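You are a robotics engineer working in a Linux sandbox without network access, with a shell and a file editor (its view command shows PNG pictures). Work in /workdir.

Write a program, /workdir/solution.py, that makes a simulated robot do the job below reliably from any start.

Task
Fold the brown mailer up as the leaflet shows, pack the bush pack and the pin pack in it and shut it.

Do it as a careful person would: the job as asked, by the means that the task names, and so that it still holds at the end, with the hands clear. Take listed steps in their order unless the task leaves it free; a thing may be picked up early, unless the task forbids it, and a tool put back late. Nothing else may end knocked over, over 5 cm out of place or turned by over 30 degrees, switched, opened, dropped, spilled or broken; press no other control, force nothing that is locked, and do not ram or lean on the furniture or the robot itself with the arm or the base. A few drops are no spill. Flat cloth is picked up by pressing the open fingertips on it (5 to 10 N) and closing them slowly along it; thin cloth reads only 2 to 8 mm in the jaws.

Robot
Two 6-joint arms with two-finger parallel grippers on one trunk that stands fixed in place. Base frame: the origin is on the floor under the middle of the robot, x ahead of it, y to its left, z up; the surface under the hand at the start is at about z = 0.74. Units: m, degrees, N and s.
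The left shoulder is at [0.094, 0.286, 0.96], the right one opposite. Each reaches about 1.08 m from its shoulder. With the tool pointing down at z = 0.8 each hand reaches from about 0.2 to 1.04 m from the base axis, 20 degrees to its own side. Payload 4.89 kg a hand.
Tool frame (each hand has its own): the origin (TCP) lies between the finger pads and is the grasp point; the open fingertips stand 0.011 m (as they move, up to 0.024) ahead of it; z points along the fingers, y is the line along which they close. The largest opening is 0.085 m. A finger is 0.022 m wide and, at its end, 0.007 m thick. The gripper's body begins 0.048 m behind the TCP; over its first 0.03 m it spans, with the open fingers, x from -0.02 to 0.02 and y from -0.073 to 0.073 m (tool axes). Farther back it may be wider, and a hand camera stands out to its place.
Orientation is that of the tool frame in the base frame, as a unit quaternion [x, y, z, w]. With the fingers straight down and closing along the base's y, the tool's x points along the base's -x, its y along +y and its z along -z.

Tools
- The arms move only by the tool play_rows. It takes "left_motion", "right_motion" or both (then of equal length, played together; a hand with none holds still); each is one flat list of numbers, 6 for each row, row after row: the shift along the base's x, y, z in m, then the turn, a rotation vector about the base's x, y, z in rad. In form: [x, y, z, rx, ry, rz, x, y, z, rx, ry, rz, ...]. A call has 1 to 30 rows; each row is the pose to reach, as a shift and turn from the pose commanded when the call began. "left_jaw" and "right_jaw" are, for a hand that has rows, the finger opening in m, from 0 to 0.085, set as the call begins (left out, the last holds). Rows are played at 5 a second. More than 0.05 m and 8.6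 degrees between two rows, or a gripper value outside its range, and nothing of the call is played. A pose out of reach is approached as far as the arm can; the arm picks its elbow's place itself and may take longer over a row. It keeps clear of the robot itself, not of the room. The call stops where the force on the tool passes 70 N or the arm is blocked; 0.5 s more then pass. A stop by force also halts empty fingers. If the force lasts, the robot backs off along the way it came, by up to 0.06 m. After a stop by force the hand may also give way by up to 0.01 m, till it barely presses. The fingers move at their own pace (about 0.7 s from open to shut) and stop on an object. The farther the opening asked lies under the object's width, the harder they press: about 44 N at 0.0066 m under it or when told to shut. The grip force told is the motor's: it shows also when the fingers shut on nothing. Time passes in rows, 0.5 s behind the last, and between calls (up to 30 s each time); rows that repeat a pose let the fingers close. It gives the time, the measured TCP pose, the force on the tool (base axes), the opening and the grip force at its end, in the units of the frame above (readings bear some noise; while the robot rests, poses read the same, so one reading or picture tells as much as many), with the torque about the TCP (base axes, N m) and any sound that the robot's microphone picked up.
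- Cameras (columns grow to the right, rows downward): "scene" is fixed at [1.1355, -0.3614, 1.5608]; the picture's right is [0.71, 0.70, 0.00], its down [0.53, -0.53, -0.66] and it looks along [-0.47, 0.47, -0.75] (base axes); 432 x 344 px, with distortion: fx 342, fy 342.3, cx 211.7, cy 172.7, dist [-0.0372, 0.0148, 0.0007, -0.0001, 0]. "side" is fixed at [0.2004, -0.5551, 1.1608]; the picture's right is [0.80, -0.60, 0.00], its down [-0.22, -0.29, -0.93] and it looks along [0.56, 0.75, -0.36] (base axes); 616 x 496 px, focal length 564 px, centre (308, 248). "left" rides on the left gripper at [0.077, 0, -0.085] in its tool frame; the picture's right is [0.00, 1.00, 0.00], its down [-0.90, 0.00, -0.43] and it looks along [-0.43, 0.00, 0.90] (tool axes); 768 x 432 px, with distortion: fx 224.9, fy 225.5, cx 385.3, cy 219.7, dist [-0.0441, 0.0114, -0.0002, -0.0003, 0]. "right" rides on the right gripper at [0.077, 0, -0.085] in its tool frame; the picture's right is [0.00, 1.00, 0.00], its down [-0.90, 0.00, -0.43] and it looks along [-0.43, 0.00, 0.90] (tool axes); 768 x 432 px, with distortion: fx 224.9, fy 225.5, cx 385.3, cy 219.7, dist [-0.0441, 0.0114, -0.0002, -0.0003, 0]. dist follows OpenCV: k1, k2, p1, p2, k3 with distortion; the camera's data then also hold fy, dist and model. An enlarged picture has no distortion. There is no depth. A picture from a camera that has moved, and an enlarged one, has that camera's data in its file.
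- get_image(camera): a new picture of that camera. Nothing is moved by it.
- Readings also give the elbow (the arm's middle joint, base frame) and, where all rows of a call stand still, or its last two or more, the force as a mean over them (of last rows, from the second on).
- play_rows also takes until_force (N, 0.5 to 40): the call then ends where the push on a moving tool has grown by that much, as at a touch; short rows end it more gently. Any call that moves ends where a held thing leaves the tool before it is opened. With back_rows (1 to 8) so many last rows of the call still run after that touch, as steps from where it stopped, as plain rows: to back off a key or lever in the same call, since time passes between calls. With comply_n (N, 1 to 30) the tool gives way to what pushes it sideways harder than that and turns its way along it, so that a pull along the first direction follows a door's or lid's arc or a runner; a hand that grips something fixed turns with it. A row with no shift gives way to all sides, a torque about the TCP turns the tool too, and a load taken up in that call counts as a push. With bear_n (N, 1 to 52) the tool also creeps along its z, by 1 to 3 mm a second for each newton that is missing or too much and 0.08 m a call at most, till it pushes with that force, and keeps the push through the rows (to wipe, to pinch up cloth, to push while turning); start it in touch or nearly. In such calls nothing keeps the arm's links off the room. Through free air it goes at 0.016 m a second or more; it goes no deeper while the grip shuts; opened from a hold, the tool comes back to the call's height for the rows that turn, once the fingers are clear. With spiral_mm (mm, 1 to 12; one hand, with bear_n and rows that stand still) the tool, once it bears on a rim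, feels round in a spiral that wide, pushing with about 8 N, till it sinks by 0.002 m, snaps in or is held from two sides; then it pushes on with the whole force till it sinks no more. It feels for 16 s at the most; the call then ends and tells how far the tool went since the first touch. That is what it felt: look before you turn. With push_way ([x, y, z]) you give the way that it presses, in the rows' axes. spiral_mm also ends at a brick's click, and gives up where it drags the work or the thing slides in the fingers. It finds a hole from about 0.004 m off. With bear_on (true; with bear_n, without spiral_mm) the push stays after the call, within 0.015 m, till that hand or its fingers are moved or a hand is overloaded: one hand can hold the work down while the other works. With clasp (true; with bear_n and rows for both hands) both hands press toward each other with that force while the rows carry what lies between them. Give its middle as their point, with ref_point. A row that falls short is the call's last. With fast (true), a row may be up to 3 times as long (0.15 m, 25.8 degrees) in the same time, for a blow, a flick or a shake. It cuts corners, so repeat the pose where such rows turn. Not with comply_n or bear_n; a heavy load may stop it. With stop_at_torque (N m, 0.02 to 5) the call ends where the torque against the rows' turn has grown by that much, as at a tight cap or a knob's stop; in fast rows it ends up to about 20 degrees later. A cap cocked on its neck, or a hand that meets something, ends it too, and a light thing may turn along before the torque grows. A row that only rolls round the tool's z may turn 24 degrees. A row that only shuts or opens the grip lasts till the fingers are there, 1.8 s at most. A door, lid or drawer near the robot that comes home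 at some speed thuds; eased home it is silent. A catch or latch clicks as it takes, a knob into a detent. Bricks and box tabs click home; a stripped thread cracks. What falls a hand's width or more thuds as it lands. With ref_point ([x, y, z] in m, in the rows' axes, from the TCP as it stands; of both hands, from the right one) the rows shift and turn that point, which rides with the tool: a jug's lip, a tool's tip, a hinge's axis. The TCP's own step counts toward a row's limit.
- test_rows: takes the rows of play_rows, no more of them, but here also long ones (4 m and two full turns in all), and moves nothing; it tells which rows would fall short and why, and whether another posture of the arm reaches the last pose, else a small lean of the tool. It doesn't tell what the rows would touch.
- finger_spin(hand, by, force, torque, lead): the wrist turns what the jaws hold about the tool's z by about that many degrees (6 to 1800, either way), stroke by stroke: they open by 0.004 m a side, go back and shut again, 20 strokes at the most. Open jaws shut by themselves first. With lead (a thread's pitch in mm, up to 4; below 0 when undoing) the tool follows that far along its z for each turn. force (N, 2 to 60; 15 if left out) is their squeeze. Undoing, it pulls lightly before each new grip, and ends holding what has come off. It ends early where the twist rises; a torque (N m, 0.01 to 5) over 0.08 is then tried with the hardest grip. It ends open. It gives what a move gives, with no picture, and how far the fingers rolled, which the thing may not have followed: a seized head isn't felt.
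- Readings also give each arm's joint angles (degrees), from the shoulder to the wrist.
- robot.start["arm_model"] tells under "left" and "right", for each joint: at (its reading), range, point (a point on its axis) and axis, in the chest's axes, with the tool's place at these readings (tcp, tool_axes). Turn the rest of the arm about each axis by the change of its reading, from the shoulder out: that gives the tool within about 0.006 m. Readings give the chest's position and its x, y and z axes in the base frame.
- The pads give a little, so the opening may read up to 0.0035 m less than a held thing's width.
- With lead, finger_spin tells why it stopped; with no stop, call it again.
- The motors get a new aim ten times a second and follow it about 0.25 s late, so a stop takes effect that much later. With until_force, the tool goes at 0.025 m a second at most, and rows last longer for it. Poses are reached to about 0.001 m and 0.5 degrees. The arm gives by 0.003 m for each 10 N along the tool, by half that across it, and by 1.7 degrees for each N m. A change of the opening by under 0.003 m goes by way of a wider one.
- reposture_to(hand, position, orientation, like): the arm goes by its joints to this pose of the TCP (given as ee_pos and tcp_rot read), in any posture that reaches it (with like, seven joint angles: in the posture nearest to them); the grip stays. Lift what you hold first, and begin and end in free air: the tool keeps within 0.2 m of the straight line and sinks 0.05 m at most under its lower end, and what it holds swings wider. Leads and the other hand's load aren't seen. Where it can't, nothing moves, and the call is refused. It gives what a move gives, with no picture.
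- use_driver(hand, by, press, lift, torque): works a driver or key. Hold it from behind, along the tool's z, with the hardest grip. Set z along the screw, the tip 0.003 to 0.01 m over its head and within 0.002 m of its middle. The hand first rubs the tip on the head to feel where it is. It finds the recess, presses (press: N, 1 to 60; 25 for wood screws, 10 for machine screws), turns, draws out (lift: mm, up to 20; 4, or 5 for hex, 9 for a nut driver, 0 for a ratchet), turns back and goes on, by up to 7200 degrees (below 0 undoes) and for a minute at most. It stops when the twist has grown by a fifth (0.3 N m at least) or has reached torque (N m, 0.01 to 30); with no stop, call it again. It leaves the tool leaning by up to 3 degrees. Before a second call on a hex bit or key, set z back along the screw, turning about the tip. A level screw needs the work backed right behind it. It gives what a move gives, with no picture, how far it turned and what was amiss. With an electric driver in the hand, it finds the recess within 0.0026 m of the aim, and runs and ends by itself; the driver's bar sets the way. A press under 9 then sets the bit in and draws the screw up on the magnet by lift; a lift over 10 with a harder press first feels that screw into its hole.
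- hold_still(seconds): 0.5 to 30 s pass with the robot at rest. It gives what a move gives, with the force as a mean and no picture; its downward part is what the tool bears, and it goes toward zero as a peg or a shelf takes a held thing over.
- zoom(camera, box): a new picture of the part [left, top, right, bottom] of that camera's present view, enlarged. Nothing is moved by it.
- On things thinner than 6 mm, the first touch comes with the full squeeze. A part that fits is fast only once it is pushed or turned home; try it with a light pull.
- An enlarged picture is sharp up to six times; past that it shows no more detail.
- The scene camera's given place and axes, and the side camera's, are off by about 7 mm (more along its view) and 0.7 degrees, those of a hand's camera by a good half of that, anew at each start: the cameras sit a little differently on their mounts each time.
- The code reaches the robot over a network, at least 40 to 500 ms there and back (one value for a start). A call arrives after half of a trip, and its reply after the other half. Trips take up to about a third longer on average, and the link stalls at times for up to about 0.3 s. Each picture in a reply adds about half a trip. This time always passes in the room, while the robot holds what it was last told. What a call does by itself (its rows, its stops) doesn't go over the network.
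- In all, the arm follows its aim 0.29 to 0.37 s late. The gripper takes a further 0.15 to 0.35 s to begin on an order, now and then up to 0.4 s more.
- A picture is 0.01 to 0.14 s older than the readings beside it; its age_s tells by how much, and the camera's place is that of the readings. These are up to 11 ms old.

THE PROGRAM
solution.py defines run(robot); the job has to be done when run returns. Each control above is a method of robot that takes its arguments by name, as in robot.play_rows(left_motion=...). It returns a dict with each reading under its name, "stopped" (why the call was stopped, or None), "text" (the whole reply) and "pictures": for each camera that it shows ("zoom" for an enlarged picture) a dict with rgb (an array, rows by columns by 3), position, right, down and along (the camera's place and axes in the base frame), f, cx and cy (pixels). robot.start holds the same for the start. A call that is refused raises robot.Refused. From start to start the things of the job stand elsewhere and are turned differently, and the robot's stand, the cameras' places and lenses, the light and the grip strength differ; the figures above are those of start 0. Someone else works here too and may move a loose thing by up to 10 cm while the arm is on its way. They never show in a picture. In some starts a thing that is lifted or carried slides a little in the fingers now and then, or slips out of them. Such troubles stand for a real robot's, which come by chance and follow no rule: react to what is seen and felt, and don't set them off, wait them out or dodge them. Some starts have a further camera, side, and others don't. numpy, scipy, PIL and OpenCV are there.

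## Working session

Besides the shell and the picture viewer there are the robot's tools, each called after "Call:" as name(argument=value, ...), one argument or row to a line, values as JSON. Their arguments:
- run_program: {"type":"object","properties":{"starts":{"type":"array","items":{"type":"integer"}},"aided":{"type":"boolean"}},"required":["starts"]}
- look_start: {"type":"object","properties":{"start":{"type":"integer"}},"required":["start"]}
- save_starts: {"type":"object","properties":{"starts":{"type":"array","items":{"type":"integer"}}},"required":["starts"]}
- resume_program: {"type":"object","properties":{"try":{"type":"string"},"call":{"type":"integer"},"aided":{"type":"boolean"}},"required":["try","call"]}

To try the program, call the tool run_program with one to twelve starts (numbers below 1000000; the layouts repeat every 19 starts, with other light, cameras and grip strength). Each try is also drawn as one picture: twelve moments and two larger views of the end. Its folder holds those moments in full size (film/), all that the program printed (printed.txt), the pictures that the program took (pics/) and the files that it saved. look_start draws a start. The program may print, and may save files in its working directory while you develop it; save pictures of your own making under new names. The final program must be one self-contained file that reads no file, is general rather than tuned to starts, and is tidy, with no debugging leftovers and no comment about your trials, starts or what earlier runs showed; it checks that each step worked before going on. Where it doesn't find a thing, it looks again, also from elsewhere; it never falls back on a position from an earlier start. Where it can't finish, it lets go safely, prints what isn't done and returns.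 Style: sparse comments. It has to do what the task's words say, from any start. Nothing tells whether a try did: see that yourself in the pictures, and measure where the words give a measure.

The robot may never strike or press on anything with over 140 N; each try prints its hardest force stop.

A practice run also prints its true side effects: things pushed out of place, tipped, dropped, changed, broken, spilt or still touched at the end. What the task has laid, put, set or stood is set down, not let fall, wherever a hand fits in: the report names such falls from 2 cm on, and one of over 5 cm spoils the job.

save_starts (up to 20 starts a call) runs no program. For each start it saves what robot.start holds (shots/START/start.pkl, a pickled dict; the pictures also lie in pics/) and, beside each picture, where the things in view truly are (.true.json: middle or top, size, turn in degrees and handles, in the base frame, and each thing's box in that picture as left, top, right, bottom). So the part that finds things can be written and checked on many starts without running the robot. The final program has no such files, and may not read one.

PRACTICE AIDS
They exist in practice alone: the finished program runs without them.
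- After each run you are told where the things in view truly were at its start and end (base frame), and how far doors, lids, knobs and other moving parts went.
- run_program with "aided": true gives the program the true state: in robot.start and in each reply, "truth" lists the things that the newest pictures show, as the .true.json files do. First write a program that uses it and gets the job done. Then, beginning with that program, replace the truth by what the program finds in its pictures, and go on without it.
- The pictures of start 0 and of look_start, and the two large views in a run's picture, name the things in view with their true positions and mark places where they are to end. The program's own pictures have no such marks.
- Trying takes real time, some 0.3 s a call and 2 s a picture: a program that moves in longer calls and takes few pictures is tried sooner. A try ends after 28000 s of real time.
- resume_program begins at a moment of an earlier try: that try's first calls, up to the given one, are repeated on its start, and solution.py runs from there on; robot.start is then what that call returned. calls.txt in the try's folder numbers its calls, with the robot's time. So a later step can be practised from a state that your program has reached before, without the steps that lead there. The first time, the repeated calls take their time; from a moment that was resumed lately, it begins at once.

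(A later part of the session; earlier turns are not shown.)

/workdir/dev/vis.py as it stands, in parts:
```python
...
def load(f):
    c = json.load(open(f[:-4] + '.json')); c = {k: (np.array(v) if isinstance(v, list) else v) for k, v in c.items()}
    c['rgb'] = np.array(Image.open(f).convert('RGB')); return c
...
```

Call:
resume_program(
  try="025_start8",
  call=155,
  aided=true,
)

```text
start 8: the program ran to its end; ended at 590 s after 46 calls; force stops 0; side effects: none; picture: runs/026_start8/film.png
truly, at the start (base frame, m): brown mailer middle [0.758, 0.027, 0.741], turned -96.0 degrees; bush pack middle [0.817, 0.412, 0.748], turned -3.0 degrees; brown mailer inside top [0.762, 0.026, 0.743], turned -96.0 degrees; pin pack middle [0.767, -0.313, 0.748], turned -168.0 degrees; brown mailer left inner wall middle [0.776, 0.207, 0.741], turned to -0.0 degrees (shut 90.0, open 0.0); brown mailer left wall top middle [0.773, 0.176, 0.741], turned to -0.0 degrees (shut 90.0, open 0.0); brown mailer left front ear middle [0.69, 0.142, 0.741], turned to -0.0 degrees (shut 90.0, open 0.0); brown mailer right inner wall middle [0.739, -0.154, 0.741], turned to -0.0 degrees (shut 90.0, open 0.0); brown mailer left outer wall middle [0.77, 0.143, 0.741], turned to -0.0 degrees (shut 90.0, open 0.0); brown mailer right front ear middle [0.668, -0.072, 0.741], turned to -0.0 degrees (shut 90.0, open 0.0); brown mailer right wall top middle [0.743, -0.122, 0.741], turned to -0.0 degrees (shut 90.0, open 0.0); brown mailer right outer wall middle [0.746, -0.09, 0.741], turned to -0.0 degrees (shut 90.0, open 0.0); brown mailer left back ear middle [0.848, 0.125, 0.741], turned to 0.0 degrees (shut 90.0, open 0.0); brown mailer front wall middle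 [0.678, 0.035, 0.741], turned to 0.0 degrees (shut 90.0, open 0.0); brown mailer right back ear middle [0.826, -0.088, 0.741], turned to 0.0 degrees (shut 90.0, open 0.0); brown mailer left lid wing middle [0.927, 0.108, 0.741], turned to 0.0 degrees (shut 90.0, open 0.0)
truly, at the end (base frame, m): brown mailer middle [0.751, 0.078, 0.741], turned -90.0 degrees; pin pack middle [0.752, 0.077, 0.751], turned -91.0 degrees; brown mailer left wall top middle [0.752, 0.163, 0.799], turned to 92.9 degrees (shut 90.0, open 0.0); brown mailer left front ear middle [0.721, 0.164, 0.771], turned to 89.4 degrees (shut 90.0, open 0.0); brown mailer left outer wall middle [0.752, 0.167, 0.771], turned to 89.5 degrees (shut 90.0, open 0.0); brown mailer left inner wall middle [0.752, 0.16, 0.771], turned to 86.4 degrees (shut 90.0, open 0.0); brown mailer left lid wing middle [0.753, 0.154, 0.776], turned to 93.3 degrees (shut 90.0, open 0.0); brown mailer front wall middle [0.698, 0.079, 0.77], turned to 85.5 degrees (shut 90.0, open 0.0); brown mailer tuck flap middle [0.702, 0.079, 0.769], turned to 88.1 degrees (shut 90.0, open 0.0); brown mailer lid middle [0.752, 0.078, 0.797], turned to 91.3 degrees (shut 90.0, open 0.0)
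truly, parts that move: brown mailer left inner wall turns from 90 (shut) to 0 (open) degrees: -0 at the start, -0 to 86.4 on the way, 86.4 at the end; brown mailer left wall top turns from 90 (shut) to 0 (open) degrees: -0 at the start, -0 to 93.6 on the way, 92.9 at the end; brown mailer left front ear turns from 90 (shut) to 0 (open) degrees: -0 at the start, -0 to 89.4 on the way, 89.4 at the end; brown mailer right inner wall turns from 90 (shut) to 0 (open) degrees: -0 at the start, -0 to 88.2 on the way, 88.2 at the end; brown mailer left outer wall turns from 90 (shut) to 0 (open) degrees: -0 at the start, -0 to 89.5 on the way, 89.5 at the end; brown mailer right front ear turns from 90 (shut) to 0 (open) degrees: -0 at the start, -0 to 89.5 on the way, 89.4 at the end; brown mailer right wall top turns from 90 (shut) to 0 (open) degrees: -0 at the start, -0 to 93.6 on the way, 91.1 at the end; brown mailer right outer wall turns from 90 (shut) to 0 (open) degrees: -0 at the start, -0 to 89.7 on the way, 89.5 at the end
[gripped] 468s llw=93 l=-18 rlw=91 box[0.759, 0.079, 0.741] -90.0 t0 |r p767.1,-314.0,763.9 F-0.6,0.7,0.0 g44.1
[above] 476s llw=93 l=-18 rlw=91 |r p2.9,0.0,49.4 F-0.7,0.4,-2.1 g44.1
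[set] 478s llw=93 l=-18 rlw=91 box[0.759, 0.079, 0.742] -90.0 t0 |r p0.9,-0.2,35.9 F0.9,0.5,-0.5 g44.1 touch
[('bush pack', [0.817, 0.412, 0.748], -3.0, 0), ('pin pack', [0.759, 0.078, 0.76], -90.0, 0)]
[open] 480s llw=93 l=-18 rlw=91 box[0.76, 0.079, 0.741] -90.0 t0 |r p0.9,-0.2,35.9 F1.0,0.4,0.8 g52.5
[packed] 486s llw=93 l=-18 tf=47
[('bush pack', [0.817, 0.412, 0.748], -3.0, 0), ('pin pack', [0.76, 0.078, 0.751], -91.0, 0)]
[gripped] 493s llw=93 l=-18 rlw=91 tf=47 |l p816.2,412.7,767.4 F-0.7,0.9,0.0 g53.8
[above] 501s llw=93 l=-18 rlw=91 |l p0.0,2.4,65.8 F0.1,0.2,-1.4 g53.8
[set] 504s llw=93 l=-18 rlw=91 |l p-0.5,0.5,46.5 F-0.2,0.7,0.5 g53.8 touch
[('bush pack', [0.761, 0.078, 0.767], -90.0, 0), ('pin pack', [0.76, 0.078, 0.751], -91.0, 0)]
[open] 506s llw=93 l=-18 rlw=91 |l p-0.5,0.4,46.5 F0.2,0.2,-0.1 g62.5
[packed] 512s llw=93 l=-18 tf=47
[('bush pack', [0.761, 0.078, 0.767], -90.0, 0), ('pin pack', [0.76, 0.078, 0.751], -91.0, 0)]
calls 16
[steady] 519s l=-18 rlw=91 tf=47 box[0.76, 0.078, 0.741] -90.0 t0 |r p85.8,-32.8,59.0 F0.4,-0.5,-1.0 g9.5
[forward] 527s llw=93 l=21 rlw=91 tf=40 box[0.758, 0.079, 0.742] -89.0 t0 |l p-71.9,26.6,157.9 F-0.4,4.2,3.0
[let] 531s llw=93 l=3 rlw=91 tf=40 box[0.76, 0.078, 0.742] -90.0 t0
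calls 22
[pushed] 539s llw=93 l=6 rlw=91 tf=106 box[0.76, 0.078, 0.741] -90.0 t0 |l p8.6,32.0,168.9 F-0.2,-1.3,3.8 g50.4
[straddled] 540s llw=93 l=5 rlw=91 tf=116 |l p8.8,27.5,165.9 F0.2,-0.8,3.4 g34.8
[backstop] 550s llw=93 l=6 rlw=91 tf=116 |r p41.1,69.9,38.4 F-0.2,2.7,0.0
[entered] 555s llw=93 l=58 rlw=91 tf=118 box[0.759, 0.078, 0.741] -90.0 t0 |l p9.6,-37.8,105.4 F0.2,-2.3,4.0 g33.8
left the tool
[inside] 559s llw=93 l=66 rlw=91 tf=113 box[0.755, 0.078, 0.741] -91.0 t0 |l p9.5,-29.5,105.8 F-0.2,1.7,4.3 g37.6
[down] 563s llw=93 l=88 rlw=91 tf=91 box[0.751, 0.078, 0.741] -90.0 t0 |l p10.0,-46.1,78.6 F-1.1,-0.7,3.0 g61.3
[let] 564s llw=93 l=88 rlw=91 tf=91
[pressed] 571s llw=93 l=91 rlw=91 tf=88 |l p10.1,-35.1,81.1 F-0.0,-1.4,5.8
[shut] 574s llw=93 l=91 rlw=91 tf=88
[end] 589s llw=93 l=91 tf=88
```

```bash
cd /workdir && ls runs/026_start8/pics runs/026_start8/film; python3 dev/vis.py 2 560 runs/026_start8/pics/*zoom*.png
```

```text
runs/026_start8/film:
00_430s.png
01_456s.png
02_456s.png
03_480s.png
04_506s.png
05_506s.png
06_535s.png
07_535s.png
08_564s.png
09_589s.png
10_589s.png
11_590s.png

runs/026_start8/pics:
248_scene.json
248_scene.png
249_zoom.json
249_zoom.png
250_side.json
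250_side.png
251_zoom.json
251_zoom.png
```

View /workdir/pics/s.png

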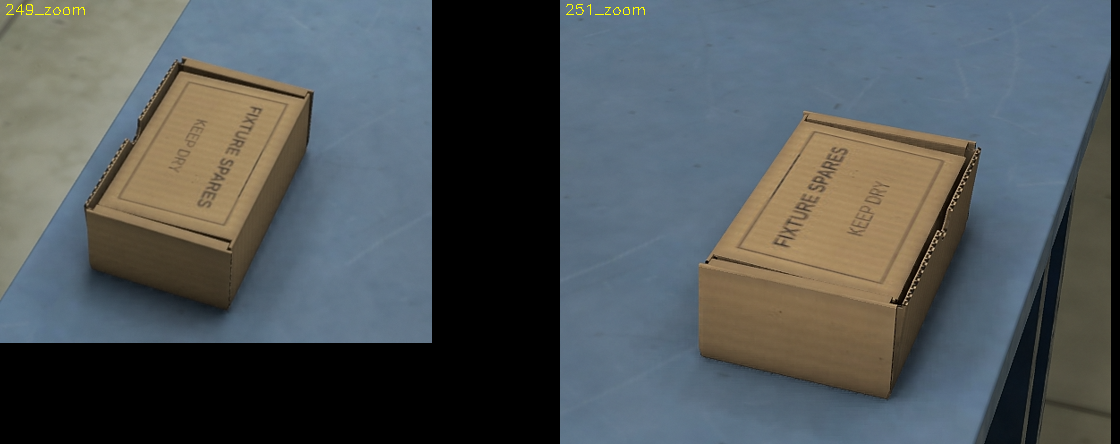

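Call:
save_starts(
  starts=[100,101,102,103,104,105,106,107,108,109,110,111,112,113,114,115,116,117,118],
)

```text
shots/100: start.pkl, pics/000_scene.true.json, pics/000_right.true.json, pics/000_left.true.json, pics/000_side.true.json
shots/101: start.pkl, pics/000_scene.true.json, pics/000_right.true.json, pics/000_left.true.json, pics/000_side.true.json
shots/102: start.pkl, pics/000_scene.true.json, pics/000_right.true.json, pics/000_left.true.json, pics/000_side.true.json
shots/103: start.pkl, pics/000_scene.true.json, pics/000_right.true.json, pics/000_left.true.json, pics/000_side.true.json
shots/104: start.pkl, pics/000_scene.true.json, pics/000_right.true.json, pics/000_left.true.json, pics/000_side.true.json
shots/105: start.pkl, pics/000_scene.true.json, pics/000_right.true.json, pics/000_left.true.json, pics/000_side.true.json
shots/106: start.pkl, pics/000_scene.true.json, pics/000_right.true.json, pics/000_left.true.json, pics/000_side.true.json
shots/107: start.pkl, pics/000_scene.true.json, pics/000_right.true.json, pics/000_left.true.json, pics/000_side.true.json
shots/108: start.pkl, pics/000_scene.true.json, pics/000_right.true.json, pics/000_left.true.json, pics/000_side.true.json
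shots/109: start.pkl, pics/000_scene.true.json, pics/000_right.true.json, pics/000_left.true.json, pics/000_side.true.json
shots/110: start.pkl, pics/000_scene.true.json, pics/000_right.true.json, pics/000_left.true.json, pics/000_side.true.json
shots/111: start.pkl, pics/000_scene.true.json, pics/000_right.true.json, pics/000_left.true.json, pics/000_side.true.json
shots/112: start.pkl, pics/000_scene.true.json, pics/000_right.true.json, pics/000_left.true.json, pics/000_side.true.json
shots/113: start.pkl, pics/000_scene.true.json, pics/000_right.true.json, pics/000_left.true.json, pics/000_side.true.json
shots/114: start.pkl, pics/000_scene.true.json, pics/000_right.true.json, pics/000_left.true.json, pics/000_side.true.json
shots/115: start.pkl, pics/000_scene.true.json, pics/000_right.true.json, pics/000_left.true.json, pics/000_side.true.json
shots/116: start.pkl, pics/000_scene.true.json, pics/000_right.true.json, pics/000_left.true.json, pics/000_side.true.json
shots/117: start.pkl, pics/000_scene.true.json, pics/000_right.true.json, pics/000_left.true.json, pics/000_side.true.json
shots/118: start.pkl, pics/000_scene.true.json, pics/000_right.true.json, pics/000_left.true.json, pics/000_side.true.json
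```

```bash
cd /workdir && python3 - <<'E'
import json,glob,pickle,numpy as np
for k in range(19):
  for s in (k,[q for q in range(100,119) if q%19==k][0]):
    st=pickle.load(open(f'shots/{s}/start.pkl','rb'))
    T={}
    for f in glob.glob(f'shots/{s}/pics/*.true.json'):
        d=json.load(open(f)); d=d if isinstance(d,list) else d.get('things',d)
        for t in d: T[t['name']]=t
    c=st['pictures']['scene']
    g=lambda n: (T[n]['centre'],T[n]['yaw']) if n in T else None
    print(s,*g('brown mailer'),'|',g('bush pack'),g('pin pack'),np.round(c['position'],2),round(c['f']),'side' in st['pictures'], T['brown mailer'].get('size') if s in(0,1,100) else '')
E
```

```text
0 [0.783, 0.286, 0.741] -179.0 | ([0.693, 0.479, 0.748], 139.0) ([0.756, -0.219, 0.748], 145.0) [ 1.14 -0.36  1.56] 342 True [0.176, 0.103, 0.003]
114 [0.783, 0.286, 0.741] -179.0 | ([0.693, 0.479, 0.748], 139.0) ([0.756, -0.219, 0.748], 145.0) [0.51 0.67 1.61] 308 True 
1 [0.737, 0.139, 0.741] -61.0 | ([0.821, 0.425, 0.748], -103.0) ([0.69, -0.103, 0.748], 148.0) [ 0.32 -0.5   1.89] 446 True [0.176, 0.103, 0.003]
115 [0.737, 0.139, 0.741] -61.0 | ([0.821, 0.425, 0.748], -103.0) ([0.69, -0.103, 0.748], 148.0) [ 0.45 -0.91  1.51] 446 True 
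2 [0.786, 0.031, 0.741] -118.0 | ([0.66, 0.268, 0.748], -89.0) ([0.802, -0.314, 0.748], -54.0) [0.59 0.49 1.62] 332 True 
116 [0.786, 0.031, 0.741] -118.0 | ([0.66, 0.268, 0.748], -89.0) ([0.802, -0.314, 0.748], -54.0) [ 0.38 -0.68  1.72] 434 True 
3 [0.713, 0.04, 0.741] -105.0 | ([0.731, 0.39, 0.748], -113.0) ([0.693, -0.322, 0.748], -40.0) [1.31 0.37 1.59] 350 True 
117 [0.713, 0.04, 0.741] -105.0 | ([0.731, 0.39, 0.748], -113.0) ([0.693, -0.322, 0.748], -40.0) [-0.14 -1.09  1.78] 446 True 
4 [0.786, -0.015, 0.741] -120.0 | ([0.905, 0.365, 0.748], 12.0) ([0.718, -0.376, 0.748], -38.0) [0.37 0.93 1.73] 446 True 
118 [0.786, -0.015, 0.741] -120.0 | ([0.905, 0.365, 0.748], 12.0) ([0.718, -0.376, 0.748], -38.0) [ 0.65 -0.83  1.41] 352 True 
5 [0.735, 0.006, 0.741] 39.0 | ([0.863, 0.277, 0.748], 70.0) ([0.708, -0.258, 0.748], -117.0) [ 0.13 -0.78  1.51] 446 True 
100 [0.735, 0.006, 0.741] 39.0 | ([0.863, 0.277, 0.748], 70.0) ([0.708, -0.258, 0.748], -117.0) [1.17 0.25 1.56] 360 True [0.176, 0.103, 0.003]
6 [0.71, 0.037, 0.741] 128.0 | ([0.682, 0.317, 0.748], -108.0) ([0.822, -0.2, 0.748], 179.0) [0.32 1.01 1.5 ] 446 True 
101 [0.71, 0.037, 0.741] 128.0 | ([0.682, 0.317, 0.748], -108.0) ([0.822, -0.2, 0.748], 179.0) [ 0.57 -0.6   1.38] 385 True 
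7 [0.767, 0.016, 0.741] -83.0 | ([0.794, 0.414, 0.748], -69.0) ([0.796, -0.234, 0.748], 164.0) [ 0.61 -0.42  1.64] 310 True 
102 [0.767, 0.016, 0.741] -83.0 | ([0.794, 0.414, 0.748], -69.0) ([0.796, -0.234, 0.748], 164.0) [ 0.39 -0.59  1.8 ] 446 True 
8 [0.758, 0.027, 0.741] -96.0 | ([0.817, 0.412, 0.748], -3.0) ([0.767, -0.313, 0.748], -168.0) [ 1.01 -0.63  1.5 ] 342 True 
103 [0.758, 0.027, 0.741] -96.0 | ([0.817, 0.412, 0.748], -3.0) ([0.767, -0.313, 0.748], -168.0) [ 0.54 -0.44  1.63] 310 True 
9 [0.802, 0.097, 0.741] -5.0 | ([0.652, 0.462, 0.748], 94.0) ([0.692, -0.061, 0.748], 148.0) [ 1.09 -0.29  1.61] 367 True 
104 [0.802, 0.097, 0.741] -5.0 | ([0.652, 0.462, 0.748], 94.0) ([0.692, -0.061, 0.748], 148.0) [0.47 0.8  1.5 ] 373 True 
10 [0.757, -0.049, 0.741] -174.0 | ([0.718, 0.342, 0.748], -164.0) ([0.676, -0.416, 0.748], 25.0) [0.51 0.72 1.41] 373 True 
105 [0.757, -0.049, 0.741] -174.0 | ([0.718, 0.342, 0.748], -164.0) ([0.676, -0.416, 0.748], 25.0) [0.61 0.51 1.66] 299 True 
11 [0.783, -0.166, 0.741] -39.0 | ([0.757, 0.145, 0.748], 0.0) ([0.846, -0.481, 0.748], 45.0) [0.43 0.46 1.34] 446 True 
106 [0.783, -0.166, 0.741] -39.0 | ([0.757, 0.145, 0.748], 0.0) ([0.846, -0.481, 0.748], 45.0) [ 0.62 -1.21  1.51] 446 True 
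12 [0.788, -0.073, 0.741] 147.0 | ([0.756, 0.189, 0.748], -138.0) ([0.821, -0.334, 0.748], 164.0) [ 0.73 -0.79  1.33] 392 True 
107 [0.788, -0.073, 0.741] 147.0 | ([0.756, 0.189, 0.748], -138.0) ([0.821, -0.334, 0.748], 164.0) [0.24 0.32 1.88] 446 True 
13 [0.788, 0.138, 0.741] -62.0 | ([0.756, 0.429, 0.748], 78.0) ([0.748, -0.245, 0.748], 168.0) [ 0.56 -0.41  1.65] 311 True 
108 [0.788, 0.138, 0.741] -62.0 | ([0.756, 0.429, 0.748], 78.0) ([0.748, -0.245, 0.748], 168.0) [0.23 0.65 1.39] 446 True 
14 [0.777, -0.059, 0.741] -85.0 | ([0.932, 0.208, 0.748], -159.0) ([0.873, -0.523, 0.748], -107.0) [ 0.65 -0.83  1.49] 318 True 
109 [0.777, -0.059, 0.741] -85.0 | ([0.932, 0.208, 0.748], -159.0) ([0.873, -0.523, 0.748], -107.0) [0.4  0.87 1.56] 446 True 
15 [0.757, 0.074, 0.741] 127.0 | ([0.843, 0.38, 0.748], -105.0) ([0.802, -0.225, 0.748], -161.0) [ 0.7  -0.48  1.56] 338 True 
110 [0.757, 0.074, 0.741] 127.0 | ([0.843, 0.38, 0.748], -105.0) ([0.802, -0.224, 0.748], -161.0) [ 0.57 -0.41  1.58] 323 True 
16 [0.804, 0.004, 0.741] 178.0 | ([0.667, 0.22, 0.748], 46.0) ([0.637, -0.276, 0.748], -24.0) [0.38 0.8  1.75] 446 True 
111 [0.804, 0.004, 0.741] 178.0 | ([0.667, 0.22, 0.748], 46.0) ([0.637, -0.276, 0.748], -24.0) [ 0.61 -0.56  1.59] 380 True 
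17 [0.775, -0.006, 0.741] -136.0 | ([0.715, 0.271, 0.748], -121.0) ([0.652, -0.246, 0.748], 97.0) [0.27 0.96 1.54] 446 True 
112 [0.775, -0.006, 0.741] -136.0 | ([0.715, 0.271, 0.748], -121.0) ([0.652, -0.246, 0.748], 97.0) [0.21 1.15 1.95] 446 True 
18 [0.848, 0.08, 0.741] 39.0 | ([0.8, 0.383, 0.748], 51.0) ([0.785, -0.271, 0.748], -13.0) [0.71 0.85 1.39] 361 True 
113 [0.848, 0.08, 0.741] 39.0 | ([0.8, 0.383, 0.748], 51.0) ([0.785, -0.271, 0.748], -13.0) [0.71 0.81 1.83] 325 True 
```

```bash
cd /workdir && python3 dev/vis.py 5 300 $(for s in $(seq 100 118); do echo shots/$s/pics/000_scene.png; done); python3 - <<'E'
import json,pickle,numpy as np
for s in (0,100,101,102):
    st=pickle.load(open(f'/workdir/shots/{s}/start.pkl','rb'))
    for c in ('scene','left','right'):
        print(s,c,{k:(np.round(v,3).tolist() if k!='rgb' and not isinstance(v,str) else getattr(v,'shape',v)) for k,v in st['pictures'][c].items() if k not in('position','right','down','along')})
    print(st['left_ee_pos'],st['right_ee_pos'],st['left_tcp_rot'],st['right_tcp_rot'],st['chest position'])
print(st.keys())
E
```

```text
0 scene {'f': 342.0, 'cx': 211.7, 'cy': 172.7, 'fy': 342.3, 'dist': [-0.037, 0.015, 0.001, -0.0, 0.0], 'model': 'radial', 'age_s': 0.118, 'rgb': (344, 432, 3)}
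0 left {'f': 224.9, 'cx': 385.3, 'cy': 219.7, 'fy': 225.5, 'dist': [-0.044, 0.011, -0.0, -0.0, 0.0], 'model': 'radial', 'age_s': 0.032, 'rgb': (432, 768, 3)}
0 right {'f': 224.9, 'cx': 385.3, 'cy': 219.7, 'fy': 225.5, 'dist': [-0.044, 0.011, -0.0, -0.0, 0.0], 'model': 'radial', 'age_s': 0.038, 'rgb': (432, 768, 3)}
[0.6552, 0.434, 1.0003] [0.5581, -0.0517, 1.0547] [0.0, 1.0, 0.0, 0.0] [0.0, 1.0, 0.001, 0.0] [-0.0, -0.0, 0.96]
100 scene {'f': 359.5, 'cx': 211.7, 'cy': 172.7, 'fy': 359.8, 'dist': [-0.037, 0.015, 0.001, -0.0, 0.0], 'model': 'radial', 'age_s': 0.102, 'rgb': (344, 432, 3)}
100 left {'f': 224.9, 'cx': 385.3, 'cy': 219.7, 'fy': 225.5, 'dist': [-0.044, 0.011, -0.0, -0.0, 0.0], 'model': 'radial', 'age_s': 0.047, 'rgb': (432, 768, 3)}
100 right {'f': 224.9, 'cx': 385.3, 'cy': 219.7, 'fy': 225.5, 'dist': [-0.044, 0.011, -0.0, -0.0, 0.0], 'model': 'radial', 'age_s': 0.026, 'rgb': (432, 768, 3)}
[0.6208, 0.2058, 1.0685] [0.5528, -0.2396, 1.013] [0.0, 1.0, 0.0, 0.0] [0.0, 1.0, 0.0, 0.0] [-0.0001, 0.0002, 0.9599]
101 scene {'f': 384.6, 'cx': 211.7, 'cy': 172.7, 'fy': 384.9, 'dist': [-0.037, 0.015, 0.001, -0.0, 0.0], 'model': 'radial', 'age_s': 0.115, 'rgb': (344, 432, 3)}
101 left {'f': 224.9, 'cx': 385.3, 'cy': 219.7, 'fy': 225.5, 'dist': [-0.044, 0.011, -0.0, -0.0, 0.0], 'model': 'radial', 'age_s': 0.12, 'rgb': (432, 768, 3)}
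101 right {'f': 224.9, 'cx': 385.3, 'cy': 219.7, 'fy': 225.5, 'dist': [-0.044, 0.011, -0.0, -0.0, 0.0], 'model': 'radial', 'age_s': 0.136, 'rgb': (432, 768, 3)}
[0.5124, 0.2984, 0.9937] [0.5155, -0.2199, 1.0304] [0.0, 1.0, 0.0, 0.0] [0.0, 1.0, 0.0, 0.0] [-0.0, 0.0002, 0.9599]
102 scene {'f': 446.5, 'cx': 211.7, 'cy': 172.7, 'fy': 446.9, 'dist': [-0.037, 0.015, 0.001, -0.0, 0.0], 'model': 'radial', 'age_s': 0.061, 'rgb': (344, 432, 3)}
102 left {'f': 224.9, 'cx': 385.3, 'cy': 219.7, 'fy': 225.5, 'dist': [-0.044, 0.011, -0.0, -0.0, 0.0], 'model': 'radial', 'age_s': 0.036, 'rgb': (432, 768, 3)}
102 right {'f': 224.9, 'cx': 385.3, 'cy': 219.7, 'fy': 225.5, 'dist': [-0.044, 0.011, -0.0, -0.0, 0.0], 'model': 'radial', 'age_s': 0.017, 'rgb': (432, 768, 3)}
[0.6111, 0.3724, 1.0364] [0.3943, -0.597, 0.9836] [0.0, 1.0, 0.0, 0.0] [0.0, 1.0, 0.0, 0.0] [0.0, -0.0001, 0.96]
dict_keys(['stopped', 'text', 'time_s', 'left_ee_pos', 'left_tcp_rot', 'left_wrist_force', 'left_ft_torque', 'left_finger_gap', 'left_gripper_force', 'left_joint angles', 'left_elbow', 'right_ee_pos', 'right_tcp_rot', 'right_wrist_force', 'right_ft_torque', 'right_finger_gap', 'right_gripper_force', 'right_joint angles', 'right_elbow', 'chest position', 'chest axes', 'pictures', 'arm_model'])
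```

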